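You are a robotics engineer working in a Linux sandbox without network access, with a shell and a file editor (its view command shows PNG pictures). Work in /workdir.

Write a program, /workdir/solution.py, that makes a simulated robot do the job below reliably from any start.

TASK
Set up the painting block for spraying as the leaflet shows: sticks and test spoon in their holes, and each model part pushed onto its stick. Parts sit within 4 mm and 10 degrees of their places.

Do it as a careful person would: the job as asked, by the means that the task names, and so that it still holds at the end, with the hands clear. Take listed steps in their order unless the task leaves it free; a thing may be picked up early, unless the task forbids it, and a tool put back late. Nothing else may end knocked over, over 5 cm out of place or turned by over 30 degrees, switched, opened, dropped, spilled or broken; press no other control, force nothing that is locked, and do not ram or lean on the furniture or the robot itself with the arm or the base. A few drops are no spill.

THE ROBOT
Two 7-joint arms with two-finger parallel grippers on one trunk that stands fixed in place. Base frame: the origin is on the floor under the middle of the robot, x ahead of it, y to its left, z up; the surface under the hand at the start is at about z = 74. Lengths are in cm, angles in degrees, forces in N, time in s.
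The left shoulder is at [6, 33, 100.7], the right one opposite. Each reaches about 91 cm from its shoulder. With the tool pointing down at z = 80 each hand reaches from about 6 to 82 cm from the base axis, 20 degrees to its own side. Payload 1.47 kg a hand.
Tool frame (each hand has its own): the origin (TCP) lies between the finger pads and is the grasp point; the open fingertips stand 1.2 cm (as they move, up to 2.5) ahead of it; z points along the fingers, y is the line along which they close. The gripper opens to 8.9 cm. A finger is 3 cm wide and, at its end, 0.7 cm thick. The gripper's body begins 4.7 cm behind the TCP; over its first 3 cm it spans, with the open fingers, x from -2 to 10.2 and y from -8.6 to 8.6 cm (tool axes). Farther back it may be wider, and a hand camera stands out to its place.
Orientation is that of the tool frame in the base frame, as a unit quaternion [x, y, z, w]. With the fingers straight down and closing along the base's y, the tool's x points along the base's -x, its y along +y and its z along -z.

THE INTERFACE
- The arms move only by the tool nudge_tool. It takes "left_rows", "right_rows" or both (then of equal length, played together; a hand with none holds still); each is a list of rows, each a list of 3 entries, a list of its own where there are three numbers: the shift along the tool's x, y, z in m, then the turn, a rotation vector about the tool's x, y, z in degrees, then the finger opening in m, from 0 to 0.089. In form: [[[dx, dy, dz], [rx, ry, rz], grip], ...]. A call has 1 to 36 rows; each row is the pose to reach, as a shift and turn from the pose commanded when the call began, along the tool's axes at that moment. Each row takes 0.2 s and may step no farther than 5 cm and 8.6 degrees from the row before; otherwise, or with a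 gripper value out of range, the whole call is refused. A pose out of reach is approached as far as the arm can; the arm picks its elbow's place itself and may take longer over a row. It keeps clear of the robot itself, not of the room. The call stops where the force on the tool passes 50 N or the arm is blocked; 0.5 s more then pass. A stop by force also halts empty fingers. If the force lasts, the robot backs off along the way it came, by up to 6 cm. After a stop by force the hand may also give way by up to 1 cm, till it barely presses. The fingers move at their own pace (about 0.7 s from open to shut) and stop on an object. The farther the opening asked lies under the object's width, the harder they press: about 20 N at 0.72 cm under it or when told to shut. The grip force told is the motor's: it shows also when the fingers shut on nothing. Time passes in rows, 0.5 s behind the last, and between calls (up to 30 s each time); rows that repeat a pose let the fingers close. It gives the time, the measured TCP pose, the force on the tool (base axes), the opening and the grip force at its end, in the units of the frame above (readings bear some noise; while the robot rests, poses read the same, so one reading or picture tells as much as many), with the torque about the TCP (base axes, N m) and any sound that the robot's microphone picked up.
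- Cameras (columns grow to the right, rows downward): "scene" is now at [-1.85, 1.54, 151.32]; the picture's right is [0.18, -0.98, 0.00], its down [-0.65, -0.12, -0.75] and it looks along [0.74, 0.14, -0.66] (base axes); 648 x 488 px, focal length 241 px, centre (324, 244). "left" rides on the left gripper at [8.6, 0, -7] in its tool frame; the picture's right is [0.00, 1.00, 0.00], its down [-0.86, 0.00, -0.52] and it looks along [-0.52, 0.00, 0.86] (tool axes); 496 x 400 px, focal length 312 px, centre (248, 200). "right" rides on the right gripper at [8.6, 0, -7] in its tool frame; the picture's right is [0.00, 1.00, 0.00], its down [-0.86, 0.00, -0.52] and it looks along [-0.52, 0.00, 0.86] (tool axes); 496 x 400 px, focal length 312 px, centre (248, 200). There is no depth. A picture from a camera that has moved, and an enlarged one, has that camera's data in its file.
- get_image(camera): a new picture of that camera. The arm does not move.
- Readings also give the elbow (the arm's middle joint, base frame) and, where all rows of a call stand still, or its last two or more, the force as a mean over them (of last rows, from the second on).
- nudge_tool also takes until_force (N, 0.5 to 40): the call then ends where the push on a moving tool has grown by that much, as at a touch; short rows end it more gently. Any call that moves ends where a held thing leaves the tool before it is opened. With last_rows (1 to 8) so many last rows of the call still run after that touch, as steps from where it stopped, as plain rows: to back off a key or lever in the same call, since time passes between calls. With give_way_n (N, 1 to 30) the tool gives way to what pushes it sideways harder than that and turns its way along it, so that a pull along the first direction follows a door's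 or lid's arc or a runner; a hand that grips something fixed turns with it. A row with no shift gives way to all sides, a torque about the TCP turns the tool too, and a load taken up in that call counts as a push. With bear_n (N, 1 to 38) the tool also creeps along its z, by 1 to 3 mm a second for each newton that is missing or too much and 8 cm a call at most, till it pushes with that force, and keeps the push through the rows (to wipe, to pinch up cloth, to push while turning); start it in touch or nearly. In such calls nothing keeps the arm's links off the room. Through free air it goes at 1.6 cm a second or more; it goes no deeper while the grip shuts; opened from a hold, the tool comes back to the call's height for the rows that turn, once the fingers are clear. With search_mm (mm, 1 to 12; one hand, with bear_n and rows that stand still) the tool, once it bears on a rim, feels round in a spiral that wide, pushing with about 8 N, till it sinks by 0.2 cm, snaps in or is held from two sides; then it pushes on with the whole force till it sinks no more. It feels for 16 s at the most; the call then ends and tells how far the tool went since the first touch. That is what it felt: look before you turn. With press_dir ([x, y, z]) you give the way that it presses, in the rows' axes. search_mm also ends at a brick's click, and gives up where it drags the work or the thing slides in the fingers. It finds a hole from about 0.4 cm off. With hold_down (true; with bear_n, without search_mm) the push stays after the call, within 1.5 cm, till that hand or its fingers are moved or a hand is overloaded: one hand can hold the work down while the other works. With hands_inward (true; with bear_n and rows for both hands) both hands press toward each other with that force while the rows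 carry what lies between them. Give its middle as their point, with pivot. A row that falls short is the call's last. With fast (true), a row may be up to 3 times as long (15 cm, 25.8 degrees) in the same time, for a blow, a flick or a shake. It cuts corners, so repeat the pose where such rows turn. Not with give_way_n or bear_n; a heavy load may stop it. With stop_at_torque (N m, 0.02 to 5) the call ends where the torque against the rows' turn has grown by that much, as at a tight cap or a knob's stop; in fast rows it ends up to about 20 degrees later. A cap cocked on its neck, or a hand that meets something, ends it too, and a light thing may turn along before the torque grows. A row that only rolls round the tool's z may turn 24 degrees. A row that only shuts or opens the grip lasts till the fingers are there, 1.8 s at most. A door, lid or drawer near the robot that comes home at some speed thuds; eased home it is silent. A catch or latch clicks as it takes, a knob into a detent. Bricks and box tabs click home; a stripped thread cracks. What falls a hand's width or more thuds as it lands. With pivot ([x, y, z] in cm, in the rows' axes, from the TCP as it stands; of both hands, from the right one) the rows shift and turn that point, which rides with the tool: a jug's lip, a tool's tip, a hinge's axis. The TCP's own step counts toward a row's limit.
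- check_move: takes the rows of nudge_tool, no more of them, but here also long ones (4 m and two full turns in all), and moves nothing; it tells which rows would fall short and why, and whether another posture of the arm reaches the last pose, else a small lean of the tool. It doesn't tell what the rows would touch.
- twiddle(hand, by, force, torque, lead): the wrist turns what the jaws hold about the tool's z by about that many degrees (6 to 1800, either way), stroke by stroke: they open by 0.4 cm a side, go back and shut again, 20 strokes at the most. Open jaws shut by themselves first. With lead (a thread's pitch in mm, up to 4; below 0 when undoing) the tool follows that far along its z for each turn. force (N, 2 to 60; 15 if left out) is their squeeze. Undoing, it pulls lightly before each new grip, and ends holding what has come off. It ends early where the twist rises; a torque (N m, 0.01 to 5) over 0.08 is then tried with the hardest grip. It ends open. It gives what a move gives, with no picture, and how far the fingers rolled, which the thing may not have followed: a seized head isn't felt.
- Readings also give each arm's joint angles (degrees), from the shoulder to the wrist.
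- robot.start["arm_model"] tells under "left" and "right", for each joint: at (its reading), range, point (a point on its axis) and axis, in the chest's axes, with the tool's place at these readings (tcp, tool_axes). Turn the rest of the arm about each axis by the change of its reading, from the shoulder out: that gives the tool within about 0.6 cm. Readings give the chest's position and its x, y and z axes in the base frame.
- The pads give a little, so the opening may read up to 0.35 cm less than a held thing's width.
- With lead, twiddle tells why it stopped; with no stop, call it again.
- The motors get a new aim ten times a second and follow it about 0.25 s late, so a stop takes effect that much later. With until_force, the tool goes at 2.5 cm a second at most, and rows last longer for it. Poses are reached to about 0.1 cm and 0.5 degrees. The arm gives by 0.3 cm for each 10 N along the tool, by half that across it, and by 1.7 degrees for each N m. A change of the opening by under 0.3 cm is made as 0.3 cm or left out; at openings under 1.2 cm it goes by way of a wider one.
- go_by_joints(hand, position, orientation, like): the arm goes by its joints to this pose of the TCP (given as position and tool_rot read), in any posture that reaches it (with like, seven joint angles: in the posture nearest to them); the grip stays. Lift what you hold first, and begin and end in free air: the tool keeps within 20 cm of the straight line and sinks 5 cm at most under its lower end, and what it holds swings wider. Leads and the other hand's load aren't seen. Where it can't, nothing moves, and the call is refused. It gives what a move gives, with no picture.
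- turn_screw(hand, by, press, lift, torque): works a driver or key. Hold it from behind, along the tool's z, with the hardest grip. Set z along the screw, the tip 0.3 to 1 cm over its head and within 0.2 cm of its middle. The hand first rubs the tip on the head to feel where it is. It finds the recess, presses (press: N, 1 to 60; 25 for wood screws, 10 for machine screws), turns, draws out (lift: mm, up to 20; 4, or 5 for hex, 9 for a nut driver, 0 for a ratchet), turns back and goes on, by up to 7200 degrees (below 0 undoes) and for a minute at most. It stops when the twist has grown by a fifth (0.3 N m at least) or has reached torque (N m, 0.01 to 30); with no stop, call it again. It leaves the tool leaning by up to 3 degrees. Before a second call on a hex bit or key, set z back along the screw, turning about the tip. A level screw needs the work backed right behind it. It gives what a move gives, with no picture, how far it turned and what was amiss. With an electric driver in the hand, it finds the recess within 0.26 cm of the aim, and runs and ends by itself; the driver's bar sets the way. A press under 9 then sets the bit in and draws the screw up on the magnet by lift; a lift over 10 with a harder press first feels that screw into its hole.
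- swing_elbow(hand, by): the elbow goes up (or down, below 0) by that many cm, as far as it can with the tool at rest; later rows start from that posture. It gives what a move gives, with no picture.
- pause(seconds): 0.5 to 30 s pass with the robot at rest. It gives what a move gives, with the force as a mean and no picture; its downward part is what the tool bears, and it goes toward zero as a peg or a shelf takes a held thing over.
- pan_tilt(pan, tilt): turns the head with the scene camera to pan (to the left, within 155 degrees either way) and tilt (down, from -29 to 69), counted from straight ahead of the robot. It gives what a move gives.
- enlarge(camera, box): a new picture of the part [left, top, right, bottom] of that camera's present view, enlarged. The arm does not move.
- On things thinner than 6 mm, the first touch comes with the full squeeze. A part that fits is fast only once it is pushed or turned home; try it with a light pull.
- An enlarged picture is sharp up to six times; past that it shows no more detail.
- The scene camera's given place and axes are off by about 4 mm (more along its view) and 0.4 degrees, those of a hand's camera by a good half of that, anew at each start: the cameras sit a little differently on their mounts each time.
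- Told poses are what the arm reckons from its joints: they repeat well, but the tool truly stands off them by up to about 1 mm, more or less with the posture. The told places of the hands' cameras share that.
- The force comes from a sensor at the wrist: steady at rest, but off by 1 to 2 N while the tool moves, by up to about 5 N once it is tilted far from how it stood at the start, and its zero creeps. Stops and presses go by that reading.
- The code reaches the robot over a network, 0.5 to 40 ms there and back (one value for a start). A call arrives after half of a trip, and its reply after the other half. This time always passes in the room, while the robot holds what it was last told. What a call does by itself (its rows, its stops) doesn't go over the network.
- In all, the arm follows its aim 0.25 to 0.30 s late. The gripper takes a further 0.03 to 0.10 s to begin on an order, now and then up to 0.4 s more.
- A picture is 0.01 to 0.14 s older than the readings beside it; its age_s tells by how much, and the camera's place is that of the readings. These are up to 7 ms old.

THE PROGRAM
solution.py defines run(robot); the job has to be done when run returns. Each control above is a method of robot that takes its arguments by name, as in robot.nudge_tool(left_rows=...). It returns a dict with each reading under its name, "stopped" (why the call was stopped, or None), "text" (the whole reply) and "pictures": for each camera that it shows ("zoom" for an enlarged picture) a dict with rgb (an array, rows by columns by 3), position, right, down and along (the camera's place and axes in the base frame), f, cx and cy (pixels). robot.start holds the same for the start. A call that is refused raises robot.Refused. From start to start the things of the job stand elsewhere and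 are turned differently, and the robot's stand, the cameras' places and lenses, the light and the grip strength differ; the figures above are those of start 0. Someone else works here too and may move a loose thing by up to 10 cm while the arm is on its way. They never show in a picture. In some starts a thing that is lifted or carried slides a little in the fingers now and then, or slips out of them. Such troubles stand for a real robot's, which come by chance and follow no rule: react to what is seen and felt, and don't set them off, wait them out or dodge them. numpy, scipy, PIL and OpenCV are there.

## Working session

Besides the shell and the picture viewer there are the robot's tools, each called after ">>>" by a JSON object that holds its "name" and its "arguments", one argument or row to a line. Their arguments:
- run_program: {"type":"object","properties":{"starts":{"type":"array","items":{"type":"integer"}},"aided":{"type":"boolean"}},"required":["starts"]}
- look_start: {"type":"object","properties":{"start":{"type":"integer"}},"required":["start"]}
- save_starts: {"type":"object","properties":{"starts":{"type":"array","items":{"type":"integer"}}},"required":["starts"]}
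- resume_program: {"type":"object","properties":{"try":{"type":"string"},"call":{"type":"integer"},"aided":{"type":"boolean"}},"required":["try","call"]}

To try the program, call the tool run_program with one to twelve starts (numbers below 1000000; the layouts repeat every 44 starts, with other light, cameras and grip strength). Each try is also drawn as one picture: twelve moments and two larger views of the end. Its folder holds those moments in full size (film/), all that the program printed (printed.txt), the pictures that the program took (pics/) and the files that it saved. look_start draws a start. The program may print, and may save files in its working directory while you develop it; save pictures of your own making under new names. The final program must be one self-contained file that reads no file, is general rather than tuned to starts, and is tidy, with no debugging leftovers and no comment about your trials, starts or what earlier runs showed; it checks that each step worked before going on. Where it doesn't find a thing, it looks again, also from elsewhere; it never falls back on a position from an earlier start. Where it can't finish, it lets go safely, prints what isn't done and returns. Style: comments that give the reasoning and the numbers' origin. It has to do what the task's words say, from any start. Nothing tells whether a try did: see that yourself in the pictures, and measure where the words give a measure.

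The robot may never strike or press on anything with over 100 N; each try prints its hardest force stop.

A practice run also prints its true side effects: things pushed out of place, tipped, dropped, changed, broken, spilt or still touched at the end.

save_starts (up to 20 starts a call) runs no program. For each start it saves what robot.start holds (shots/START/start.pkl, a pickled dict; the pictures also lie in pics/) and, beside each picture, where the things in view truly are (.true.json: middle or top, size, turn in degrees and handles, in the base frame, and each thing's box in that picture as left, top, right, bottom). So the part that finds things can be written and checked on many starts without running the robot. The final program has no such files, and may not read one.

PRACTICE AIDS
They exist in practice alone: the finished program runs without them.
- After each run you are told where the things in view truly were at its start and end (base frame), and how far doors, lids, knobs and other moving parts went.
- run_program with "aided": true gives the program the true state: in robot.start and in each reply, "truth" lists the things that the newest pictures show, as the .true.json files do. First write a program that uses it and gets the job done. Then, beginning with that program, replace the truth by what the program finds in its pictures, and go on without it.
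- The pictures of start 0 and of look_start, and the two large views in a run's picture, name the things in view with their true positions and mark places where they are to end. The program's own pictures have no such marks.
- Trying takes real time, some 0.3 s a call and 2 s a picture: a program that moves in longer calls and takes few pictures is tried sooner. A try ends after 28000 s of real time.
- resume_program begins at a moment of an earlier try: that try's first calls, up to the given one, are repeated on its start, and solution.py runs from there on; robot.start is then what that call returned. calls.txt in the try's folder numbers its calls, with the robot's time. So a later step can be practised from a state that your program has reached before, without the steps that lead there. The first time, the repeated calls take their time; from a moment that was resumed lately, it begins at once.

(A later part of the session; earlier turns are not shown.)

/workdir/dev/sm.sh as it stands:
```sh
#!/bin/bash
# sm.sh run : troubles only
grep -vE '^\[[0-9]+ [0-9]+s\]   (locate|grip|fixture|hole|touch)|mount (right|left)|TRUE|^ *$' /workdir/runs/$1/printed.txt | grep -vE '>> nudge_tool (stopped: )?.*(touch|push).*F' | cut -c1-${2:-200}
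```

```bash
cd /workdir/dev; for s in 1 19; do echo == $s; ./sm.sh 018_start$s 230; done
```

```text
== 1
[28 68s] survey [('wheel', 50.9, 24.2, 0), ('wheel', 45.4, -12.4, 0), ('cowli', 54.7, -8.8, 0), ('drop ', 71.5, -12.3, 0), ('cowli', 70.5, -4.2, 0), ('spinn', 51.6, -1.3, 0), ('spinn', 45.5, 6.0, 0), ('drop ', 80.8, -13.0, 0)]
[28 68s] PICK tall stick [53.22 41.86 74.6 ] lean 0 left cost 0.7 tilt -10 w 0.6 -> ('block', 'tall stick 1') cpu 48
[54 138s] PICK tall stick [53.85 37.78 74.6 ] lean 0 left cost 0.2 tilt 0 w 0.6 -> ('block', 'tall stick 2') cpu 59
[79 180s] PICK tall stick [54.43 33.68 74.6 ] lean 0 left cost 0.0 tilt 0 w 0.6 -> ('block', 'tall stick 3') cpu 70
[104 219s] PICK tall stick [50.24 32.98 74.59] lean 0 left cost 0.2 tilt 0 w 0.6 -> ('block', 'tall stick 4') cpu 82
[129 260s] PICK drop tank [ 71.53 -12.26  74.  ] lean 0 left cost 1.9 tilt -26 w 2.3 -> ('block', 'drop tank 1') cpu 92
[154 300s] PICK cowling [54.66 -8.75 74.  ] lean 0 left cost 0.0 tilt -0 w 3.8 -> ('block', 'cowling 1') cpu 103
[179 344s] PICK drop tank [ 80.78 -13.01  74.  ] lean 0 right cost 18.9 tilt -15 w 2.3 -> ('block', 'drop tank 2') cpu 125
[205 400s] PICK cowling [70.46 -4.2  74.  ] lean 0 right cost 0.0 tilt -5 w 3.8 -> ('block', 'cowling 2') cpu 137
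[229 437s] PICK test spoon [49.51 37.14 74.61] lean 0 left cost 1.9 tilt -0 w 0.6 -> ('block', 'test spoon 1') cpu 149
[257 487s] PICK short stick [45.95 32.34 74.6 ] lean 0 left cost 1.4 tilt 5 w 0.6 -> ('block', 'short stick 1') cpu 169
[283 540s] PICK short stick [45.31 36.41 74.59] lean 0 left cost 0.7 tilt 16 w 0.6 -> ('block', 'short stick 2') cpu 183
[308 581s] PICK short stick [48.76 41.32 74.64] lean 0 left cost 1.6 tilt 5 w 0.6 -> ('block', 'short stick 3') cpu 199
[345 646s] PICK short stick [44.7  40.62 74.63] lean 0 left cost 1.0 tilt 10 w 0.6 -> ('block', 'short stick 4') cpu 217
[370 688s] PICK wheel [50.95 24.23 74.  ] lean 0 left cost 0.4 tilt -5 w 3.4 -> ('block', 'wheel 1') cpu 229
[396 731s] PICK spinner [51.61 -1.32 74.  ] lean 0 left cost 0.9 tilt 5 w 2.6 -> ('block', 'spinner 1') cpu 241
[406 746s]    >> nudge_tool heard: thud | stopped in row 5 (left hand): the held thing left the tool; the commanded pose is now the measured one F [-0.9, -0.8, -0.5] w 0.0
[406 748s] Trouble: the spinner has left the fingers.
[410 754s] survey [('wheel', 45.4, -12.3, 0), ('spinn', 45.5, 6.0, 0)]
[410 754s] SEEK spinner
[420 803s] EXAMINE spinner [61.08 -6.25 75.3 ] -> [62.38 -7.1  75.42] ['0.68', '0.83', '0.80'] err [ 0.   -0.02 -0.11] tilt 108.0/108
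[420 803s] PICK spinner [45.54  6.02 74.  ] lean 0 left cost 1.4 tilt -5 w 2.6 -> ('block', 'spinner 1') cpu 359
[448 877s] PICK wheel [ 45.37 -12.35  74.  ] lean 0 left cost 1.1 tilt -0 w 3.4 -> ('block', 'wheel 2') cpu 368
[482 963s]   inspect drop tank True 0.73 err [-0.17  0.13 -0.1 ] tilt 3.4/4 yaw 0.4 off [-0.09  0.1   0.02] 0.5 miss 0.34
[482 963s]   inspect cowling True 0.80 err [11.65  2.85  0.03] tilt 1.8/2 off [0.18 0.31 0.09]  miss 0.93
[482 963s]   inspect drop tank True 0.72 err [-0.09  0.17 -0.07] tilt 3.8/4 yaw -0.6 off [-0.11  0.23  0.05] -0.5 miss 0.65
[482 963s]   inspect cowling True 0.80 err [-0.04  0.14  0.04] tilt 1.8/2 off [-0.21  0.2   0.1 ]  miss 0.77
[482 963s]   inspect test spoon True 0.72  off [0.15 0.09 0.02] 0.8 miss 0.44
[482 963s]   inspect short stick True 0.56 err [-0.09  0.12 -0.09] tilt 1.2/1 off [-0.01 -0.07 -0.03]  miss 0.19
[482 963s]   inspect wheel True 0.77 err [-0.07  0.11  0.05] tilt 0.9/1 off [-0.15  0.03 -0.08]  miss 0.42
[482 963s]   inspect spinner True 0.69 err [-0.11  0.13  0.02] tilt 2.4/1 off [-0.03 -0.06  0.13]  miss 0.37
[482 963s]   inspect wheel True 0.80 err [-0.06  0.08  0.07] tilt 1.7/1 off [ 0.17 -0.01 -0.06]  miss 0.46
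[482 963s] PICK cowling [68.41  9.43 85.78] lean 2 left cost 0.0 tilt -3 w 3.8 -> ('TABLE', array([68.41,  9.43, 85.78]), 2) cpu 449
[495 992s] PICK cowling [68.43  9.33 85.7 ] lean 1 left cost 0.0 tilt 1 w 3.8 -> ('TABLE', array([68.43,  9.33, 85.7 ]), 1) cpu 452
[508 1007s] PICK cowling [56.79  6.62 85.79] lean 2 left cost 0.2 tilt 3 w 3.8 -> ('TABLE', array([56.79,  6.62, 85.79]), 2) cpu 456
[521 1022s] PICK cowling [56.72  6.65 85.72] lean 2 left cost 0.2 tilt -2 w 3.8 -> ('TABLE', array([56.72,  6.65, 85.72]), 2) cpu 459
[541 1082s]   inspect drop tank True 0.74 err [-0.14  0.16 -0.1 ] tilt 3.5/4 yaw 0.6 off [-0.06  0.15  0.02] 0.6 miss 0.40
[541 1082s]   inspect cowling True 0.80 err [11.39  2.81  0.03] tilt 1.3/2 off [-0.08  0.3   0.1 ]  miss 0.82
[541 1082s]   inspect drop tank True 0.72 err [-0.1   0.16 -0.06] tilt 4.3/4 yaw 0.4 off [-0.12  0.25  0.06] -0.6 miss 0.72
[541 1082s]   inspect cowling True 0.80 err [-0.05  0.09  0.04] tilt 1.7/2 off [-0.21  0.19  0.11]  miss 0.76
[541 1082s]   inspect test spoon True 0.72  off [0.15 0.09 0.03] 2.0 miss 0.45
[541 1082s]   inspect short stick True 0.57 err [-0.09  0.1  -0.12] tilt 1.2/1 off [-0.01 -0.05 -0.05]  miss 0.18
[541 1082s]   inspect wheel True 0.77 err [-0.08  0.1   0.05] tilt 0.7/1 off [-0.15  0.04 -0.08]  miss 0.43
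[541 1082s]   inspect spinner True 0.68 err [-0.11  0.1   0.  ] tilt 2.0/1 off [-0.03 -0.06  0.13]  miss 0.36
[541 1082s]   inspect wheel True 0.78 err [-0.05  0.04  0.07] tilt 1.6/1 off [ 0.18 -0.02 -0.06]  miss 0.48
[541 1082s] PICK cowling [68.16  9.41 85.78] lean 1 left cost 0.0 tilt -4 w 3.8 -> ('TABLE', array([68.16,  9.41, 85.78]), 1) cpu 530
[554 1110s] PICK cowling [56.79  6.63 85.8 ] lean 2 left cost 0.2 tilt -2 w 3.8 -> ('TABLE', array([56.79,  6.63, 85.8 ]), 2) cpu 534
[574 1170s]   inspect drop tank True 0.72 err [-0.14  0.19 -0.09] tilt 3.5/4 yaw 0.6 off [-0.06  0.17  0.02] 0.6 miss 0.45
[574 1170s]   inspect cowling True 0.80 err [11.3   2.71  0.03] tilt 1.8/1 off [0.14 0.29 0.1 ]  miss 0.84
[574 1170s]   inspect drop tank True 0.73 err [-0.1   0.06 -0.06] tilt 4.5/5 yaw 0.4 off [-0.12  0.26  0.05] -0.5 miss 0.72
[574 1170s]   inspect cowling True 0.80 err [-0.07  0.07  0.06] tilt 1.1/1 off [0.06 0.26 0.12]  miss 0.72
[574 1170s]   inspect test spoon True 0.72  off [0.16 0.1  0.03] 1.9 miss 0.47
[574 1170s]   inspect short stick True 0.57 err [-0.09  0.09 -0.1 ] tilt 1.1/1 off [-0.01 -0.07 -0.04]  miss 0.19
[574 1170s]   inspect wheel True 0.77 err [-0.08  0.1   0.06] tilt 1.0/1 off [-0.15  0.04 -0.08]  miss 0.44
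[574 1170s]   inspect spinner True 0.69 err [-0.11  0.11  0.02] tilt 2.3/1 off [-0.03 -0.06  0.13]  miss 0.36
[574 1170s]   inspect wheel True 0.79 err [-0.06  0.05  0.07] tilt 1.5/1 off [ 0.18 -0.02 -0.07]  miss 0.47
[576 1190s] Not in place: spinner 2.
real 2211 cpu 599 calls 576 pics 184
== 19
[30 69s] survey [('wheel', 44.9, 17.3, 0), ('wheel', 61.0, -18.0, 0), ('cowli', 46.3, 1.5, 0), ('cowli', 74.4, 23.8, 0), ('drop ', 73.8, 0.1, 0), ('spinn', 45.8, -8.5, 0), ('spinn', 75.2, 16.0, 0), ('drop ', 53.3, -27.9, 0)]
[30 69s] PICK drop tank [73.83  0.14 74.  ] lean 0 left cost 1.2 tilt -20 w 2.3 -> ('TABLE', array([ 52.7, -13.8,  74. ]), 0) cpu 44
[49 132s] PICK spinner [75.17 16.04 74.  ] lean 0 left cost 0.2 tilt -10 w 2.6 -> ('TABLE', array([48.7, 10.2, 74. ]), 0) cpu 54
[68 171s] PICK tall stick [59.57 32.75 74.6 ] lean 0 left cost 0.2 tilt -0 w 0.6 -> ('block', 'tall stick 1') cpu 67
[94 222s] PICK tall stick [59.51 28.59 74.59] lean 0 left cost 0.0 tilt 0 w 0.6 -> ('block', 'tall stick 2') cpu 78
[119 265s] PICK tall stick [55.29 28.57 74.59] lean 0 left cost 0.2 tilt -0 w 0.6 -> ('block', 'tall stick 3') cpu 89
[144 304s] PICK tall stick [59.54 36.86 74.59] lean 0 left cost 0.0 tilt 0 w 0.6 -> ('block', 'tall stick 4') cpu 102
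[169 350s] PICK drop tank [ 52.72 -13.78  73.99] lean 0 left cost 0.0 tilt -0 w 2.3 -> ('block', 'drop tank 1') cpu 115
[193 388s] PICK cowling [46.34  1.49 74.  ] lean 0 left cost 0.0 tilt -0 w 3.8 -> ('block', 'cowling 1') cpu 129
[220 439s] PICK cowling [74.45 23.78 74.  ] lean 0 left cost 0.0 tilt -5 w 3.8 -> ('block', 'cowling 2') cpu 153
[246 495s] PICK test spoon [55.23 32.72 74.59] lean 0 left cost 1.3 tilt 0 w 0.6 -> ('block', 'test spoon 1') cpu 165
[271 538s] PICK short stick [50.92 28.5  74.6 ] lean 0 left cost 1.8 tilt -10 w 0.6 -> ('block', 'short stick 1') cpu 190
[296 590s] PICK short stick [51.02 32.73 74.6 ] lean 0 left cost 0.3 tilt -10 w 0.6 -> ('block', 'short stick 2') cpu 202
[322 635s] PICK short stick [51.03 36.93 74.59] lean 0 left cost 0.3 tilt -5 w 0.6 -> ('block', 'short stick 3') cpu 214
[348 676s] PICK short stick [55.22 36.88 74.59] lean 0 left cost 0.3 tilt -5 w 0.6 -> ('block', 'short stick 4') cpu 225
[373 718s] PICK wheel [44.9  17.26 74.  ] lean 0 left cost 0.3 tilt 0 w 3.4 -> ('block', 'wheel 1') cpu 236
[398 757s] PICK spinner [45.83 -8.49 74.  ] lean 0 left cost 0.7 tilt 0 w 2.6 -> ('block', 'spinner 1') cpu 248
[426 805s] PICK wheel [ 61.02 -18.05  74.  ] lean 0 left cost 0.9 tilt -15 w 3.4 -> ('block', 'wheel 2') cpu 259
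[451 846s] PICK spinner [48.75 10.16 74.  ] lean 0 left cost 0.6 tilt -5 w 2.6 -> ('block', 'spinner 2') cpu 271
[485 902s]   inspect tall stick True 0.70 err [-0.09 -0.05 -0.06] tilt 1.3/2 off [-0.1  -0.07 -0.11]  miss 0.41
[485 902s]   inspect drop tank True 0.81 err [-0.08 -0.1  -0.1 ] tilt 3.8/4 yaw 0.1 off [-0.22 -0.08 -0.  ] -0.3 miss 0.58
[485 902s]   inspect cowling True 0.80 err [-0.03 -0.03  0.01] tilt 0.8/1 off [-0.1   0.17  0.06]  miss 0.52
[485 902s]   inspect cowling True 0.83 err [ -2.57 -11.57   0.02] tilt 1.3/1 off [-0.31 -0.    0.07]  miss 0.80
[485 902s]   inspect test spoon True 0.74  off [ 0.1  -0.01 -0.02] -0.1 miss 0.27
[485 902s]   inspect wheel True 0.81 err [-0.03 -0.07  0.03] tilt 1.0/0 off [-0.09 -0.05 -0.12]  miss 0.39
[485 902s]   inspect spinner True 0.83 err [-0.06  0.   -0.03] tilt 0.9/2 off [-0.15  0.1   0.07]  miss 0.47
[485 902s]   inspect wheel True 0.76 err [-0.06 -0.05  0.06] tilt 1.1/1 off [-0.09  0.03 -0.09]  miss 0.34
[485 902s]   inspect spinner True 0.85 err [-0.06 -0.02 -0.03] tilt 0.3/1 off [-0.03  0.14  0.07]  miss 0.40
[485 902s] PICK cowling [62.06 -0.56 85.77] lean 1 left cost 0.0 tilt -1 w 3.8 -> ('TABLE', array([62.06, -0.56, 85.77]), 1) cpu 312
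[507 966s]   inspect tall stick True 0.72 err [-0.12 -0.05 -0.04] tilt 1.4/2 off [-0.11 -0.07 -0.1 ]  miss 0.40
[507 966s]   inspect drop tank True 0.80 err [-0.1  -0.1  -0.09] tilt 3.8/4 yaw 0.1 off [-0.22 -0.08  0.  ] -0.3 miss 0.59
[507 966s]   inspect cowling True 0.81 err [-0.04 -0.03  0.01] tilt 0.9/1 off [-0.1   0.17  0.05]  miss 0.51
[507 966s]   inspect cowling True 0.81 err [ -2.2  -11.68   0.04] tilt 0.9/1 off [ 0.08 -0.11  0.08]  miss 0.40
[507 966s]   inspect test spoon True 0.72  off [ 0.1  -0.01 -0.  ] -0.7 miss 0.26
[507 966s]   inspect wheel True 0.80 err [-0.05 -0.06  0.04] tilt 0.7/0 off [-0.09 -0.05 -0.11]  miss 0.38
[507 966s]   inspect spinner True 0.82 err [-0.07  0.01 -0.01] tilt 1.0/2 off [-0.15  0.11  0.08]  miss 0.51
[507 966s]   inspect wheel True 0.78 err [-0.08 -0.05  0.07] tilt 1.0/1 off [-0.09  0.02 -0.09]  miss 0.32
[507 966s]   inspect spinner True 0.85 err [-0.08 -0.02 -0.01] tilt 0.7/1 off [-0.02  0.14  0.09]  miss 0.42
[516 1011s]   inspect tall stick True 0.72 err [-0.12 -0.11 -0.05] tilt 1.4/2 off [-0.1  -0.07 -0.1 ]  miss 0.40
[516 1011s]   inspect drop tank True 0.81 err [-0.11 -0.15 -0.13] tilt 3.7/4 yaw 0.0 off [-0.22 -0.08 -0.03] -0.4 miss 0.59
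[516 1011s]   inspect cowling True 0.81 err [-0.06 -0.07 -0.02] tilt 0.9/1 off [-0.1   0.18  0.03]  miss 0.53
[516 1011s]   inspect cowling True 0.80 err [ -2.21 -11.72   0.02] tilt 0.8/1 off [ 0.08 -0.1   0.07]  miss 0.37
[516 1011s]   inspect test spoon True 0.70  off [ 0.1  -0.01 -0.01] -0.8 miss 0.26
[516 1011s]   inspect wheel True 0.80 err [-0.06 -0.11  0.02] tilt 0.9/0 off [-0.09 -0.04 -0.13]  miss 0.40
[516 1011s]   inspect spinner True 0.83 err [-0.08 -0.04 -0.05] tilt 0.7/2 off [-0.14  0.11  0.05]  miss 0.47
[516 1011s]   inspect wheel True 0.77 err [-0.09 -0.11  0.05] tilt 1.2/1 off [-0.09  0.03 -0.09]  miss 0.34
[516 1011s]   inspect spinner True 0.85 err [-0.09 -0.07 -0.03] tilt 0.5/1 off [-0.02  0.14  0.07]  miss 0.41
[518 1028s] Not in place: drop tank 2.
real 1769 cpu 353 calls 518 pics 159
```

```bash
cd /workdir/dev; for s in 8 10; do echo == $s; ./sm.sh 018_start$s 200; grep inspect ../runs/018_start$s/printed.txt; done
```

```text
== 8
[30 71s] survey [('wheel', 42.7, 5.8, 0), ('wheel', 62.6, -17.2, 0), ('drop ', 82.1, -22.6, 0), ('drop ', 51.9, -2.1, 0), ('cowli', 57.0, 13.1, 0), ('cowli', 54.5, -15.6, 0), ('spinn', 46.1, 26.1, 0),
[30 71s] PICK tall stick [68.86 28.76 74.6 ] lean 0 left cost 1.1 tilt -15 w 0.6 -> ('block', 'tall stick 1') cpu 47
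[68 162s] PICK tall stick [68.03 24.65 74.59] lean 0 left cost 0.4 tilt -10 w 0.6 -> ('block', 'tall stick 2') cpu 63
[93 206s] PICK tall stick [67.15 20.57 74.6 ] lean 0 left cost 0.0 tilt -5 w 0.6 -> ('block', 'tall stick 3') cpu 74
[118 249s] PICK tall stick [63.09 21.42 74.6 ] lean 0 left cost 0.2 tilt 0 w 0.6 -> ('block', 'tall stick 4') cpu 85
[145 296s] PICK drop tank [51.87 -2.06 74.  ] lean 0 right cost 0.5 tilt 0 w 2.3 -> ('block', 'drop tank 1') cpu 96
[171 342s] PICK cowling [56.98 13.11 74.  ] lean 0 right cost 0.1 tilt -5 w 3.8 -> ('block', 'cowling 1') cpu 107
[197 385s] PICK drop tank [ 82.15 -22.57  74.  ] lean 0 right cost 4.0 tilt -26 w 2.3 -> ('block', 'drop tank 2') cpu 119
[222 429s] PICK cowling [ 54.47 -15.58  74.  ] lean 0 right cost 0.7 tilt -20 w 3.8 -> ('block', 'cowling 2') cpu 130
[247 472s] PICK cowling [66.95  8.58 85.77] lean 2 right cost 0.7 tilt -22 w 3.8 -> ('TABLE', array([66.95,  8.58, 85.77]), 2) cpu 143
[260 488s] PICK test spoon [63.85 25.53 74.6 ] lean 0 left cost 1.7 tilt 0 w 0.6 -> ('block', 'test spoon 1') cpu 148
[289 543s] PICK short stick [58.89 22.27 74.59] lean 0 right cost 14.0 tilt -15 w 0.6 -> ('block', 'short stick 1') cpu 207
[317 622s] PICK short stick [59.75 26.41 74.65] lean 0 left cost 11.2 tilt -20 w 0.6 -> ('block', 'short stick 2') cpu 253
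[344 700s] PICK short stick [64.7  29.66 74.6 ] lean 0 left cost 6.3 tilt -15 w 0.6 -> ('block', 'short stick 3') cpu 277
[369 754s] PICK short stick [60.56 30.46 74.61] lean 0 left cost 2.6 tilt -10 w 0.6 -> ('block', 'short stick 4') cpu 291
[394 798s] PICK wheel [42.68  5.83 74.  ] lean 0 right cost 1.5 tilt -10 w 3.4 -> ('block', 'wheel 1') cpu 303
[422 846s] PICK spinner [46.12 26.1  74.  ] lean 0 right cost 7.3 tilt -15 w 2.6 -> ('block', 'spinner 1') cpu 316
[447 886s] PICK wheel [ 62.63 -17.18  74.  ] lean 0 right cost 5.1 tilt -20 w 3.4 -> ('block', 'wheel 2') cpu 327
[473 928s] PICK spinner [53.33 21.05 74.  ] lean 0 left cost 2.8 tilt -5 w 2.6 -> ('block', 'spinner 2') cpu 337
[510 992s]   inspect drop tank True 0.80 err [ 0.04  0.14 -0.11] tilt 4.2/5 yaw 0.4 off [ 0.29 -0.25 -0.01] -0.0 miss 0.96
[510 992s]   inspect cowling True 0.83 err [0.04 0.14 0.03] tilt 2.2/2 off [-0.17 -0.24  0.08]  miss 0.76
[510 992s]   inspect drop tank True 0.76 err [ 0.07  0.1  -0.09] tilt 3.5/3 yaw 0.3 off [ 0.11 -0.16  0.02] -0.1 miss 0.49
[510 992s]   inspect cowling True 0.79 err [-0.65 11.68  0.05] tilt 2.2/2 off [-0.18 -0.28  0.1 ]  miss 0.87
[510 992s]   inspect test spoon True 0.71  off [-0.03 -0.03  0.02] -0.1 miss 0.11
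[510 992s]   inspect wheel True 0.80 err [0.02 0.17 0.03] tilt 1.4/1 off [-0.12  0.13 -0.12]  miss 0.54
[510 992s]   inspect spinner True 0.81 err [ 0.01  0.23 -0.04] tilt 0.4/1 off [ 0.11 -0.1   0.06]  miss 0.40
[510 992s]   inspect wheel True 0.85 err [0.02 0.12 0.05] tilt 0.4/1 off [-0.14 -0.1  -0.09]  miss 0.49
[510 992s]   inspect spinner True 0.61 err [-0.04  0.16 -0.03] tilt 0.6/1 off [-0.15  0.05  0.08]  miss 0.45
[510 992s] PICK drop tank [68.36 -8.75 85.69] lean 4 right cost 3.0 tilt -1 w 2.3 -> ('TABLE', array([68.36, -8.75, 85.69]), 4) cpu 360
[525 1027s] PICK cowling [67.61 -2.97 85.82] lean 2 right cost 0.0 tilt -7 w 3.8 -> ('TABLE', array([67.61, -2.97, 85.82]), 2) cpu 364
[539 1046s] PICK cowling [66.96  8.57 85.82] lean 2 right cost 0.7 tilt -22 w 3.8 -> ('TABLE', array([66.96,  8.57, 85.82]), 2) cpu 368
[564 1091s]   inspect drop tank True 0.79 err [ 0.07  0.11 -0.16] tilt 2.2/2 yaw 0.7 off [ 0.25  0.02 -0.04] 0.4 miss 0.64
[564 1091s]   inspect cowling True 0.83 err [-0.04  0.15  0.  ] tilt 1.5/1 off [-0.22 -0.03  0.07]  miss 0.58
[564 1091s]   inspect drop tank True 0.76 err [-0.03  0.1  -0.11] tilt 3.6/3 yaw 0.4 off [ 0.13 -0.17  0.  ] -0.0 miss 0.54
[564 1091s]   inspect cowling True 0.78 err [-0.69 11.81  0.03] tilt 1.7/1 off [-0.19  0.05  0.1 ]  miss 0.55
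[564 1091s]   inspect test spoon True 0.67  off [-0.03 -0.03  0.02] -0.5 miss 0.12
[564 1091s]   inspect wheel True 0.80 err [-0.01  0.16  0.  ] tilt 1.5/1 off [-0.12  0.12 -0.13]  miss 0.54
[564 1091s]   inspect spinner True 0.81 err [-0.09  0.23 -0.06] tilt 0.7/1 off [ 0.14 -0.1   0.06]  miss 0.46
[564 1091s]   inspect wheel True 0.85 err [-0.01  0.11  0.02] tilt 0.2/1 off [-0.14 -0.11 -0.11]  miss 0.52
[564 1091s]   inspect spinner True 0.61 err [-0.07  0.16 -0.04] tilt 0.4/1 off [-0.15  0.05  0.08]  miss 0.44
[566 1110s] Everything is in its place.
real 1913 cpu 385 calls 566 pics 172
[510 992s]   inspect drop tank True 0.80 err [ 0.04  0.14 -0.11] tilt 4.2/5 yaw 0.4 off [ 0.29 -0.25 -0.01] -0.0 miss 0.96
[510 992s]   inspect cowling True 0.83 err [0.04 0.14 0.03] tilt 2.2/2 off [-0.17 -0.24  0.08]  miss 0.76
[510 992s]   inspect drop tank True 0.76 err [ 0.07  0.1  -0.09] tilt 3.5/3 yaw 0.3 off [ 0.11 -0.16  0.02] -0.1 miss 0.49
[510 992s]   inspect cowling True 0.79 err [-0.65 11.68  0.05] tilt 2.2/2 off [-0.18 -0.28  0.1 ]  miss 0.87
[510 992s]   inspect test spoon True 0.71  off [-0.03 -0.03  0.02] -0.1 miss 0.11
[510 992s]   inspect wheel True 0.80 err [0.02 0.17 0.03] tilt 1.4/1 off [-0.12  0.13 -0.12]  miss 0.54
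[510 992s]   inspect spinner True 0.81 err [ 0.01  0.23 -0.04] tilt 0.4/1 off [ 0.11 -0.1   0.06]  miss 0.40
[510 992s]   inspect wheel True 0.85 err [0.02 0.12 0.05] tilt 0.4/1 off [-0.14 -0.1  -0.09]  miss 0.49
[510 992s]   inspect spinner True 0.61 err [-0.04  0.16 -0.03] tilt 0.6/1 off [-0.15  0.05  0.08]  miss 0.45
[564 1091s]   inspect drop tank True 0.79 err [ 0.07  0.11 -0.16] tilt 2.2/2 yaw 0.7 off [ 0.25  0.02 -0.04] 0.4 miss 0.64
[564 1091s]   inspect cowling True 0.83 err [-0.04  0.15  0.  ] tilt 1.5/1 off [-0.22 -0.03  0.07]  miss 0.58
[564 1091s]   inspect drop tank True 0.76 err [-0.03  0.1  -0.11] tilt 3.6/3 yaw 0.4 off [ 0.13 -0.17  0.  ] -0.0 miss 0.54
[564 1091s]   inspect cowling True 0.78 err [-0.69 11.81  0.03] tilt 1.7/1 off [-0.19  0.05  0.1 ]  miss 0.55
[564 1091s]   inspect test spoon True 0.67  off [-0.03 -0.03  0.02] -0.5 miss 0.12
[564 1091s]   inspect wheel True 0.80 err [-0.01  0.16  0.  ] tilt 1.5/1 off [-0.12  0.12 -0.13]  miss 0.54
[564 1091s]   inspect spinner True 0.81 err [-0.09  0.23 -0.06] tilt 0.7/1 off [ 0.14 -0.1   0.06]  miss 0.46
[564 1091s]   inspect wheel True 0.85 err [-0.01  0.11  0.02] tilt 0.2/1 off [-0.14 -0.11 -0.11]  miss 0.52
[564 1091s]   inspect spinner True 0.61 err [-0.07  0.16 -0.04] tilt 0.4/1 off [-0.15  0.05  0.08]  miss 0.44
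== 10
[31 70s] survey [('wheel', 54.6, -2.8, 0), ('wheel', 51.2, -12.7, 0), ('cowli', 62.0, -29.2, 0), ('drop ', 78.5, -22.2, 0), ('cowli', 60.2, -21.4, 0), ('drop ', 80.5, -7.4, 0), ('spinn', 53.1, 2.7, 0)
[31 70s] PICK drop tank [80.54 -7.36 74.  ] lean 0 right cost 11.0 tilt 24 w 2.3 -> ('TABLE', array([51.7, 11.8, 74. ]), 0) cpu 46
[51 138s] PICK tall stick [67.86 23.65 74.6 ] lean 0 left cost 0.8 tilt -5 w 0.6 -> ('block', 'tall stick 1') cpu 56
[81 199s] PICK tall stick [67.78 19.42 74.62] lean 0 left cost 0.2 tilt -10 w 0.6 -> ('block', 'tall stick 2') cpu 67
[106 240s] PICK tall stick [67.81 27.84 74.6 ] lean 0 left cost 0.4 tilt -15 w 0.6 -> ('block', 'tall stick 3') cpu 78
[133 287s] PICK tall stick [63.47 19.51 74.61] lean 0 left cost 1.3 tilt -20 w 0.6 -> ('block', 'tall stick 4') cpu 89
[158 330s] PICK drop tank [51.64 11.9  74.01] lean 0 left cost 0.1 tilt -5 w 2.3 -> ('block', 'drop tank 1') cpu 102
[204 400s] PICK cowling [ 60.18 -21.43  74.  ] lean 0 left cost 0.7 tilt -20 w 3.8 -> ('block', 'cowling 1') cpu 131
[228 442s] PICK drop tank [ 78.46 -22.23  74.  ] lean 0 right cost 6.1 tilt -15 w 2.3 -> ('TABLE', array([51.7, 11.8, 74. ]), 0) cpu 149
[248 487s] PICK drop tank [51.72 11.74 74.01] lean 0 left cost 1.8 tilt -20 w 2.3 -> ('block', 'drop tank 2') cpu 155
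[274 533s] PICK cowling [ 62.02 -29.17  74.  ] lean 0 right cost 1.2 tilt -15 w 3.8 -> ('block', 'cowling 2') cpu 167
[302 587s] PICK test spoon [63.44 23.77 74.6 ] lean 0 left cost 7.7 tilt -5 w 0.6 -> ('stand', 'tall stick 1') cpu 185
[329 639s] PICK test spoon [63.32 19.47 74.62] lean 4 right cost 7.5 tilt -28 w 0.6 -> ('block', 'test spoon 1') cpu 201
[356 690s] PICK short stick [59.31 19.56 74.64] lean 0 right cost 2.1 tilt -15 w 0.6 -> ('block', 'short stick 1') cpu 226
[381 742s] PICK short stick [59.3  23.75 74.63] lean 0 left cost 1.2 tilt -15 w 0.6 -> ('block', 'short stick 2') cpu 241
[409 798s] PICK short stick [59.23 27.97 74.62] lean 0 left cost 1.8 tilt -10 w 0.6 -> ('block', 'short stick 3') cpu 258
[434 847s] PICK short stick [63.26 27.9  74.62] lean 0 left cost 0.7 tilt -15 w 0.6 -> ('block', 'short stick 4') cpu 269
[460 892s] PICK wheel [54.62 -2.81 74.  ] lean 0 left cost 0.2 tilt -0 w 3.4 -> ('block', 'wheel 1') cpu 280
[485 931s] PICK spinner [53.12  2.69 74.  ] lean 0 left cost 0.4 tilt -5 w 2.6 -> ('block', 'spinner 1') cpu 290
[510 971s] PICK wheel [ 51.2  -12.72  74.  ] lean 0 left cost 0.9 tilt -5 w 3.4 -> ('block', 'wheel 2') cpu 298
[536 1013s] PICK spinner [ 67.92 -16.98  74.  ] lean 0 right cost 2.0 tilt -10 w 2.6 -> ('block', 'spinner 2') cpu 308
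[543 1029s] Trouble: the spinner is not where it should be.
[547 1036s] survey []
[547 1036s] SEEK spinner
[557 1081s] EXAMINE spinner [ 60.38 -15.13  75.4 ] -> [ 60.48 -15.17  74.02] ['0.82', '0.77', '0.68'] err [-0.02  0.03  0.02] tilt 0.0/0
[557 1081s] PICK spinner [ 60.48 -15.17  74.  ] lean 0 right cost 1.2 tilt 0 w 2.6 -> ('block', 'spinner 2') cpu 343
[594 1153s]   inspect drop tank True 0.80 err [-0.02 -0.05 -0.03] tilt 3.5/3 yaw -0.4 off [-0.09  0.22  0.07] -0.1 miss 0.63
[594 1153s]   inspect cowling True 0.81 err [-0.08  0.    0.06] tilt 1.6/2 off [0.28 0.15 0.11]  miss 0.83
[594 1153s]   inspect drop tank True 0.75 err [-0.08 -0.02 -0.05] tilt 4.6/4 yaw -0.3 off [-0.22  0.21  0.05] -0.1 miss 0.77
[594 1153s]   inspect cowling True 0.82 err [  0.53 -11.8    0.06] tilt 0.9/2 off [-0.09 -0.09  0.1 ]  miss 0.40
[594 1153s]   inspect test spoon True 0.72  off [ 0.09  0.13 -0.02] -1.2 miss 0.40
[594 1153s]   inspect wheel True 0.74 err [-0.04  0.05  0.12] tilt 1.4/2 off [-0.12  0.12 -0.04]  miss 0.44
[594 1153s]   inspect spinner True 0.83 err [-0.04  0.02  0.03] tilt 1.2/1 off [-0.01 -0.14  0.12]  miss 0.45
[594 1153s]   inspect wheel True 0.72 err [-0.04 -0.01  0.1 ] tilt 0.2/1 off [-0.09 -0.09 -0.05]  miss 0.35
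[594 1153s]   inspect spinner True 0.86 err [-0.06  0.02 -0.01] tilt 0.5/1 off [-0.1  -0.07  0.09]  miss 0.37
[594 1153s] PICK cowling [71.29  5.2  85.81] lean 2 left cost 0.9 tilt -20 w 3.8 -> ('TABLE', array([71.29,  5.2 , 85.81]), 2) cpu 367
[609 1187s] PICK cowling [71.32  4.9  85.75] lean 2 left cost 1.3 tilt -19 w 3.8 -> ('TABLE', array([71.32,  4.9 , 85.75]), 2) cpu 370
[622 1201s] PICK drop tank [71.45 -0.53 85.75] lean 5 right cost 6.5 tilt -14 w 2.3 -> ('TABLE', array([71.45, -0.53, 85.75]), 5) cpu 375
[648 1254s]   inspect drop tank True 0.80 err [-0.07 -0.04 -0.03] tilt 3.6/4 yaw -0.3 off [-0.11  0.23  0.06] -0.1 miss 0.65
[648 1254s]   inspect cowling True 0.80 err [-0.07 -0.01  0.08] tilt 0.8/0 off [-0.1  -0.07  0.12]  miss 0.43
[648 1254s]   inspect drop tank True 0.75 err [-0.16  0.04 -0.04] tilt 4.9/5 yaw -0.0 off [-0.28 -0.03  0.05] 0.1 miss 0.73
[648 1254s]   inspect cowling True 0.81 err [  0.92 -11.57   0.06] tilt 1.4/0 off [-0.09 -0.07  0.1 ]  miss 0.38
[648 1254s]   inspect test spoon True 0.71  off [ 0.09  0.14 -0.  ] -0.7 miss 0.41
[648 1254s]   inspect wheel True 0.72 err [-0.06  0.04  0.11] tilt 1.6/2 off [-0.12  0.12 -0.04]  miss 0.44
[648 1254s]   inspect spinner True 0.82 err [-0.04  0.01  0.03] tilt 1.5/1 off [ 0.01 -0.14  0.12]  miss 0.46
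[648 1254s]   inspect wheel True 0.71 err [-0.05 -0.01  0.11] tilt 0.3/1 off [-0.09 -0.08 -0.05]  miss 0.33
[648 1254s]   inspect spinner True 0.86 err [-0.07  0.03  0.  ] tilt 0.7/1 off [-0.1  -0.06  0.09]  miss 0.38
[650 1273s] Everything is in its place.
real 2105 cpu 393 calls 650 pics 199
[594 1153s]   inspect drop tank True 0.80 err [-0.02 -0.05 -0.03] tilt 3.5/3 yaw -0.4 off [-0.09  0.22  0.07] -0.1 miss 0.63
[594 1153s]   inspect cowling True 0.81 err [-0.08  0.    0.06] tilt 1.6/2 off [0.28 0.15 0.11]  miss 0.83
[594 1153s]   inspect drop tank True 0.75 err [-0.08 -0.02 -0.05] tilt 4.6/4 yaw -0.3 off [-0.22  0.21  0.05] -0.1 miss 0.77
[594 1153s]   inspect cowling True 0.82 err [  0.53 -11.8    0.06] tilt 0.9/2 off [-0.09 -0.09  0.1 ]  miss 0.40
[594 1153s]   inspect test spoon True 0.72  off [ 0.09  0.13 -0.02] -1.2 miss 0.40
[594 1153s]   inspect wheel True 0.74 err [-0.04  0.05  0.12] tilt 1.4/2 off [-0.12  0.12 -0.04]  miss 0.44
[594 1153s]   inspect spinner True 0.83 err [-0.04  0.02  0.03] tilt 1.2/1 off [-0.01 -0.14  0.12]  miss 0.45
[594 1153s]   inspect wheel True 0.72 err [-0.04 -0.01  0.1 ] tilt 0.2/1 off [-0.09 -0.09 -0.05]  miss 0.35
[594 1153s]   inspect spinner True 0.86 err [-0.06  0.02 -0.01] tilt 0.5/1 off [-0.1  -0.07  0.09]  miss 0.37
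[648 1254s]   inspect drop tank True 0.80 err [-0.07 -0.04 -0.03] tilt 3.6/4 yaw -0.3 off [-0.11  0.23  0.06] -0.1 miss 0.65
[648 1254s]   inspect cowling True 0.80 err [-0.07 -0.01  0.08] tilt 0.8/0 off [-0.1  -0.07  0.12]  miss 0.43
[648 1254s]   inspect drop tank True 0.75 err [-0.16  0.04 -0.04] tilt 4.9/5 yaw -0.0 off [-0.28 -0.03  0.05] 0.1 miss 0.73
[648 1254s]   inspect cowling True 0.81 err [  0.92 -11.57   0.06] tilt 1.4/0 off [-0.09 -0.07  0.1 ]  miss 0.38
[648 1254s]   inspect test spoon True 0.71  off [ 0.09  0.14 -0.  ] -0.7 miss 0.41
[648 1254s]   inspect wheel True 0.72 err [-0.06  0.04  0.11] tilt 1.6/2 off [-0.12  0.12 -0.04]  miss 0.44
[648 1254s]   inspect spinner True 0.82 err [-0.04  0.01  0.03] tilt 1.5/1 off [ 0.01 -0.14  0.12]  miss 0.46
[648 1254s]   inspect wheel True 0.71 err [-0.05 -0.01  0.11] tilt 0.3/1 off [-0.09 -0.08 -0.05]  miss 0.33
[648 1254s]   inspect spinner True 0.86 err [-0.07  0.03  0.  ] tilt 0.7/1 off [-0.1  -0.06  0.09]  miss 0.38
```

```bash
cd /workdir/dev; for s in 1 8 10 19; do echo == $s; grep -E 'locate (drop tank|cowling).*miss' ../runs/018_start$s/printed.txt; done; sed -n '/^\[154 /,/^\[179 .*PICK/p' ../runs/018_start1/printed.txt | cut -c1-220;  sed -n '/^\[482 .*PICK/,/^\[521 .*PICK/p' ../runs/018_start1/printed.txt | cut -c1-220
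```

```text
== 1
[154 300s]   locate drop tank True 0.75 err [-0.07  0.03 -0.11] tilt 2.4/3 yaw -0.1 off [-0.04 -0.   -0.01] 0.0 miss 0.24
[179 344s]   locate cowling True 0.79 err [-2.16 13.39 11.77] tilt 0.6/0 off [0.16 0.11 0.02]  miss 0.49
[205 400s]   locate drop tank True 0.82 err [-0.03  0.05 -0.12] tilt 2.3/2 yaw -0.1 off [-0.07  0.21  0.03] -0.1 miss 0.55
[229 437s]   locate cowling True 0.78 err [ 0.03  0.02 -0.05] tilt 1.5/1 off [-0.18 -0.    0.03]  miss 0.46
[485 980s]   locate cowling True 0.80 err [11.63  2.76 -0.05] tilt 1.1/2 off [0.15 0.29 0.01]  miss 0.81
[488 983s]   locate cowling True 0.82 err [11.61  2.77 -0.04] tilt 1.3/2 off [0.13 0.3  0.02]  miss 0.81
[495 992s]   locate cowling True 0.83 err [11.64  2.76 -0.05] tilt 1.5/2 off [0.15 0.3  0.02]  miss 0.83
[498 996s]   locate cowling True 0.78 err [-0.1   0.03 -0.04] tilt 1.0/2 off [0.13 0.3  0.02]  miss 0.82
[501 998s]   locate cowling True 0.78 err [-0.09  0.05 -0.04] tilt 1.0/2 off [0.14 0.32 0.02]  miss 0.87
[508 1007s]   locate cowling True 0.79 err [-0.11  0.01 -0.05] tilt 1.0/1 off [-0.08  0.28  0.01]  miss 0.72
[511 1011s]   locate cowling True 0.77 err [-0.13  0.08 -0.04] tilt 2.4/2 off [-0.28  0.2   0.02]  miss 0.86
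[514 1013s]   locate cowling True 0.77 err [-0.1   0.09 -0.04] tilt 2.4/2 off [-0.25  0.21  0.03]  miss 0.83
[521 1022s]   locate cowling True 0.78 err [-0.12  0.07 -0.03] tilt 2.4/2 off [-0.28  0.19  0.04]  miss 0.84
[524 1026s]   locate cowling True 0.75 err [-0.13  0.08 -0.04] tilt 2.3/2 off [-0.28  0.19  0.03]  miss 0.86
[527 1028s]   locate cowling True 0.74 err [-0.11  0.07 -0.03] tilt 2.3/2 off [-0.26  0.18  0.04]  miss 0.79
[534 1037s]   locate cowling True 0.77 err [-0.11  0.07 -0.04] tilt 2.3/2 off [-0.26  0.18  0.02]  miss 0.79
[544 1099s]   locate cowling True 0.81 err [11.39  2.73 -0.04] tilt 1.3/2 off [-0.09  0.28  0.02]  miss 0.74
[547 1101s]   locate cowling True 0.83 err [11.41  2.73 -0.02] tilt 1.3/2 off [-0.06  0.28  0.04]  miss 0.71
[554 1110s]   locate cowling True 0.83 err [11.59  2.72 -0.03] tilt 1.3/2 off [0.12 0.27 0.03]  miss 0.74
[557 1114s]   locate cowling True 0.75 err [-0.13  0.08 -0.05] tilt 2.3/2 off [-0.28  0.18  0.02]  miss 0.83
[560 1116s]   locate cowling True 0.74 err [-0.12  0.06 -0.04] tilt 2.3/2 off [-0.27  0.16  0.03]  miss 0.78
[567 1125s]   locate cowling True 0.76 err [-0.15  0.04 -0.04] tilt 1.5/1 off [0.01 0.24 0.03]  miss 0.61
== 8
[171 342s]   locate drop tank True 0.83 err [ 0.01  0.06 -0.03] tilt 3.2/3 yaw 0.2 off [ 0.12 -0.1   0.05] -0.1 miss 0.41
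[197 385s]   locate cowling True 0.83 err [0.02 0.06 0.03] tilt 1.7/1 off [-0.15 -0.1   0.07]  miss 0.48
[222 429s]   locate drop tank True 0.80 err [-0.07  0.1  -0.05] tilt 2.4/2 yaw 0.4 off [-0.06 -0.09  0.03] 0.1 miss 0.28
[247 472s]   locate cowling True 0.83 err [-0.68 11.64  0.02] tilt 2.3/1 off [-0.21 -0.26  0.05]  miss 0.86
[250 475s]   locate cowling True 0.83 err [-0.68 11.65  0.01] tilt 2.3/1 off [-0.21 -0.26  0.05]  miss 0.85
[253 478s]   locate cowling True 0.82 err [-0.71 11.68  0.01] tilt 2.2/1 off [-0.24 -0.23  0.04]  miss 0.84
[260 488s]   locate cowling True 0.83 err [-0.56 11.67  0.02] tilt 2.0/1 off [-0.1  -0.25  0.05]  miss 0.68
[515 1015s]   locate drop tank True 0.83 err [-0.02  0.04 -0.03] tilt 4.9/5 yaw -0.1 off [ 0.29 -0.3   0.04] -0.3 miss 1.04
[518 1017s]   locate drop tank True 0.82 err [-0.04  0.06 -0.03] tilt 4.9/5 yaw -0.0 off [ 0.28 -0.28  0.04] -0.2 miss 0.99
[525 1027s]   locate drop tank True 0.82 err [ 0.05  0.05 -0.03] tilt 2.7/2 yaw 0.3 off [0.26 0.01 0.03] 0.0 miss 0.65
[529 1034s]   locate cowling True 0.83 err [-0.02  0.04  0.02] tilt 2.5/2 off [-0.22 -0.3   0.05]  miss 0.93
[532 1036s]   locate cowling True 0.83 err [-0.02  0.08  0.01] tilt 2.5/2 off [-0.22 -0.26  0.05]  miss 0.85
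[539 1046s]   locate cowling True 0.82 err [-0.06  0.04  0.03] tilt 1.8/1 off [-0.25 -0.09  0.07]  miss 0.69
[542 1049s]   locate cowling True 0.83 err [-0.72 11.4   0.01] tilt 2.6/1 off [-0.23 -0.31  0.04]  miss 0.98
[545 1051s]   locate cowling True 0.83 err [-0.7  11.43  0.01] tilt 2.5/1 off [-0.22 -0.29  0.05]  miss 0.92
[552 1062s]   locate cowling True 0.83 err [-0.73 11.73  0.02] tilt 1.6/1 off [-0.25  0.01  0.05]  miss 0.63
== 10
[204 400s]   locate drop tank True 0.79 err [-0.05  0.01 -0.09] tilt 2.0/3 yaw -0.2 off [0.02 0.12 0.03] 0.0 miss 0.31
[228 442s]   locate cowling True 0.76 err [-0.05  0.01 -0.01] tilt 1.5/1 off [0.25 0.14 0.05]  miss 0.72
[274 533s]   locate drop tank True 0.79 err [-0.08 -0.02 -0.08] tilt 3.0/4 yaw -0.3 off [-0.11  0.04  0.02] -0.1 miss 0.30
[302 587s]   locate cowling True 0.83 err [  0.69 -11.85   0.05] tilt 1.1/1 off [-0.06 -0.1   0.05]  miss 0.33
[599 1175s]   locate cowling True 0.74 err [-0.06  0.02 -0.02] tilt 1.8/2 off [0.27 0.18 0.03]  miss 0.83
[602 1177s]   locate cowling True 0.74 err [-0.05  0.05  0.  ] tilt 1.8/2 off [0.28 0.21 0.06]  miss 0.89
[609 1187s]   locate cowling True 0.78 err [-0.05 -0.01 -0.  ] tilt 1.6/2 off [ 0.29 -0.15  0.05]  miss 0.83
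[612 1189s]   locate cowling True 0.75 err [-0.02 -0.01 -0.02] tilt 1.4/2 off [ 0.29 -0.17  0.03]  miss 0.84
[615 1191s]   locate cowling True 0.77 err [-0.06 -0.   -0.01] tilt 1.5/2 off [ 0.25 -0.16  0.04]  miss 0.76
[622 1201s]   locate cowling True 0.76 err [-0.04  0.02 -0.01] tilt 0.4/0 off [-0.13 -0.03  0.04]  miss 0.36
[627 1215s]   locate drop tank True 0.77 err [ 0.03 -0.06 -0.04] tilt 3.0/4 yaw -0.2 off [-0.21  0.22  0.02] -0.2 miss 0.76
[630 1217s]   locate drop tank True 0.78 err [ 0.03 -0.07 -0.03] tilt 2.7/4 yaw -0.2 off [-0.21  0.21  0.03] -0.1 miss 0.75
[637 1227s]   locate drop tank True 0.78 err [-0.02 -0.01 -0.04] tilt 3.1/5 yaw 0.2 off [-0.26 -0.03  0.03] 0.3 miss 0.65
== 19
[193 388s]   locate drop tank True 0.81 err [-0.05 -0.05 -0.12] tilt 3.3/4 yaw 0.0 off [-0.16  0.01  0.01] -0.3 miss 0.41
[220 439s]   locate cowling True 0.83 err [-0.08 -0.1  -0.04] tilt 0.3/1 off [-0.08  0.1   0.04]  miss 0.34
[246 495s]   locate cowling True 0.75 err [ -2.58 -11.58  -0.05] tilt 1.2/1 off [-0.25  0.    0.04]  miss 0.63
[488 934s]   locate cowling True 0.80 err [ -2.52 -11.62  -0.05] tilt 2.1/1 off [-0.34 -0.01  0.03]  miss 0.86
[491 936s]   locate cowling True 0.81 err [ -2.52 -11.62  -0.06] tilt 2.1/1 off [-0.34 -0.01  0.02]  miss 0.86
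[498 945s]   locate cowling True 0.81 err [ -2.15 -11.74  -0.06] tilt 1.0/1 off [ 0.04 -0.13  0.02]  miss 0.35
[154 300s]   locate drop tank True 0.75 err [-0.07  0.03 -0.11] tilt 2.4/3 yaw -0.1 off [-0.04 -0.   -0.01] 0.0 miss 0.24
[154 300s] PICK cowling [54.66 -8.75 74.  ] lean 0 left cost 0.0 tilt -0 w 3.8 -> ('block', 'cowling 1') cpu 103
[156 306s]   locate cowling True 0.74 err [-15.95  -4.6    0.05] tilt 0.0/0
[159 308s]   locate cowling True 0.64 err [-15.9   -4.6    0.02] tilt 0.0/0
[166 322s]   fixture 0.84 block [63.51 11.06 73.99] -167.07 true [63.6, 11.0] -167.0
[167 322s]   locate tall stick True 0.61 err [-0.06  0.02  0.04] tilt 1.9/2 off [ 0.07  0.15 -0.01]  miss 0.40
[168 322s]   grip 0.75 w 3.73 d [-0.05 -0.04  0.02] [-0.08  0.85 -0.02] err [-5.82 11.9  16.01] tilt 1.0/0
[171 328s]   locate tall stick True 0.72 err [-0.09  0.    0.03] tilt 1.4/2 off [ 0.04  0.12 -0.01]  miss 0.32
[172 328s]   grip 0.72 w 3.73 d [-0.02  0.01 -0.07] [-0.12  0.01 -0.3 ] err [-2.24 13.55 14.39] tilt 0.3/0
[174 339s]   touch True left [-0.03  0.    0.93] F [-0.2 -0.4  0.9] load z 85.81
[175 340s]   touch False left [ 0.03 -0.05  0.01] F [-0.3 -0.3  0.7] load z 85.82
[179 344s]   locate cowling True 0.79 err [-2.16 13.39 11.77] tilt 0.6/0 off [0.16 0.11 0.02]  miss 0.49
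[179 344s] PICK drop tank [ 80.78 -13.01  74.  ] lean 0 right cost 18.9 tilt -15 w 2.3 -> ('block', 'drop tank 2') cpu 125
[482 963s] PICK cowling [68.41  9.43 85.78] lean 2 left cost 0.0 tilt -3 w 3.8 -> ('TABLE', array([68.41,  9.43, 85.78]), 2) cpu 449
[484 980s]   fixture 0.68 block [63.52 11.06 73.99] -167.09 true [63.6, 11.0] -167.0
[485 980s]   locate cowling True 0.80 err [11.63  2.76 -0.05] tilt 1.1/2 off [0.15 0.29 0.01]  miss 0.81
[488 983s]   locate cowling True 0.82 err [11.61  2.77 -0.04] tilt 1.3/2 off [0.13 0.3  0.02]  miss 0.81
[491 989s]   touch False left [ 0.04  0.01 -0.03] F [-0.8 -0.1 -0.1] load z 85.67
[495 992s]   locate cowling True 0.83 err [11.64  2.76 -0.05] tilt 1.5/2 off [0.15 0.3  0.02]  miss 0.83
[495 992s] PICK cowling [68.43  9.33 85.7 ] lean 1 left cost 0.0 tilt 1 w 3.8 -> ('TABLE', array([68.43,  9.33, 85.7 ]), 1) cpu 452
[497 996s]   fixture 0.77 block [63.5  11.01 73.99] -167.03 true [63.6, 11.0] -167.0
[498 996s]   locate cowling True 0.78 err [-0.1   0.03 -0.04] tilt 1.0/2 off [0.13 0.3  0.02]  miss 0.82
[501 998s]   locate cowling True 0.78 err [-0.09  0.05 -0.04] tilt 1.0/2 off [0.14 0.32 0.02]  miss 0.87
[504 1003s]   touch False left [0.07 0.   0.02] F [-0.7  0.1  1.7] load z 85.73
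[508 1007s]   locate cowling True 0.79 err [-0.11  0.01 -0.05] tilt 1.0/1 off [-0.08  0.28  0.01]  miss 0.72
[508 1007s] PICK cowling [56.79  6.62 85.79] lean 2 left cost 0.2 tilt 3 w 3.8 -> ('TABLE', array([56.79,  6.62, 85.79]), 2) cpu 456
[510 1011s]   fixture 0.79 block [63.5  11.05 73.98] -167.15 true [63.6, 11.0] -167.0
[511 1011s]   locate cowling True 0.77 err [-0.13  0.08 -0.04] tilt 2.4/2 off [-0.28  0.2   0.02]  miss 0.86
[514 1013s]   locate cowling True 0.77 err [-0.1   0.09 -0.04] tilt 2.4/2 off [-0.25  0.21  0.03]  miss 0.83
[517 1019s]   touch False left [-0.02  0.08  0.02] F [-0.6  0.3 -0.1] load z 85.73
[521 1022s]   locate cowling True 0.78 err [-0.12  0.07 -0.03] tilt 2.4/2 off [-0.28  0.19  0.04]  miss 0.84
[521 1022s] PICK cowling [56.72  6.65 85.72] lean 2 left cost 0.2 tilt -2 w 3.8 -> ('TABLE', array([56.72,  6.65, 85.72]), 2) cpu 459
```

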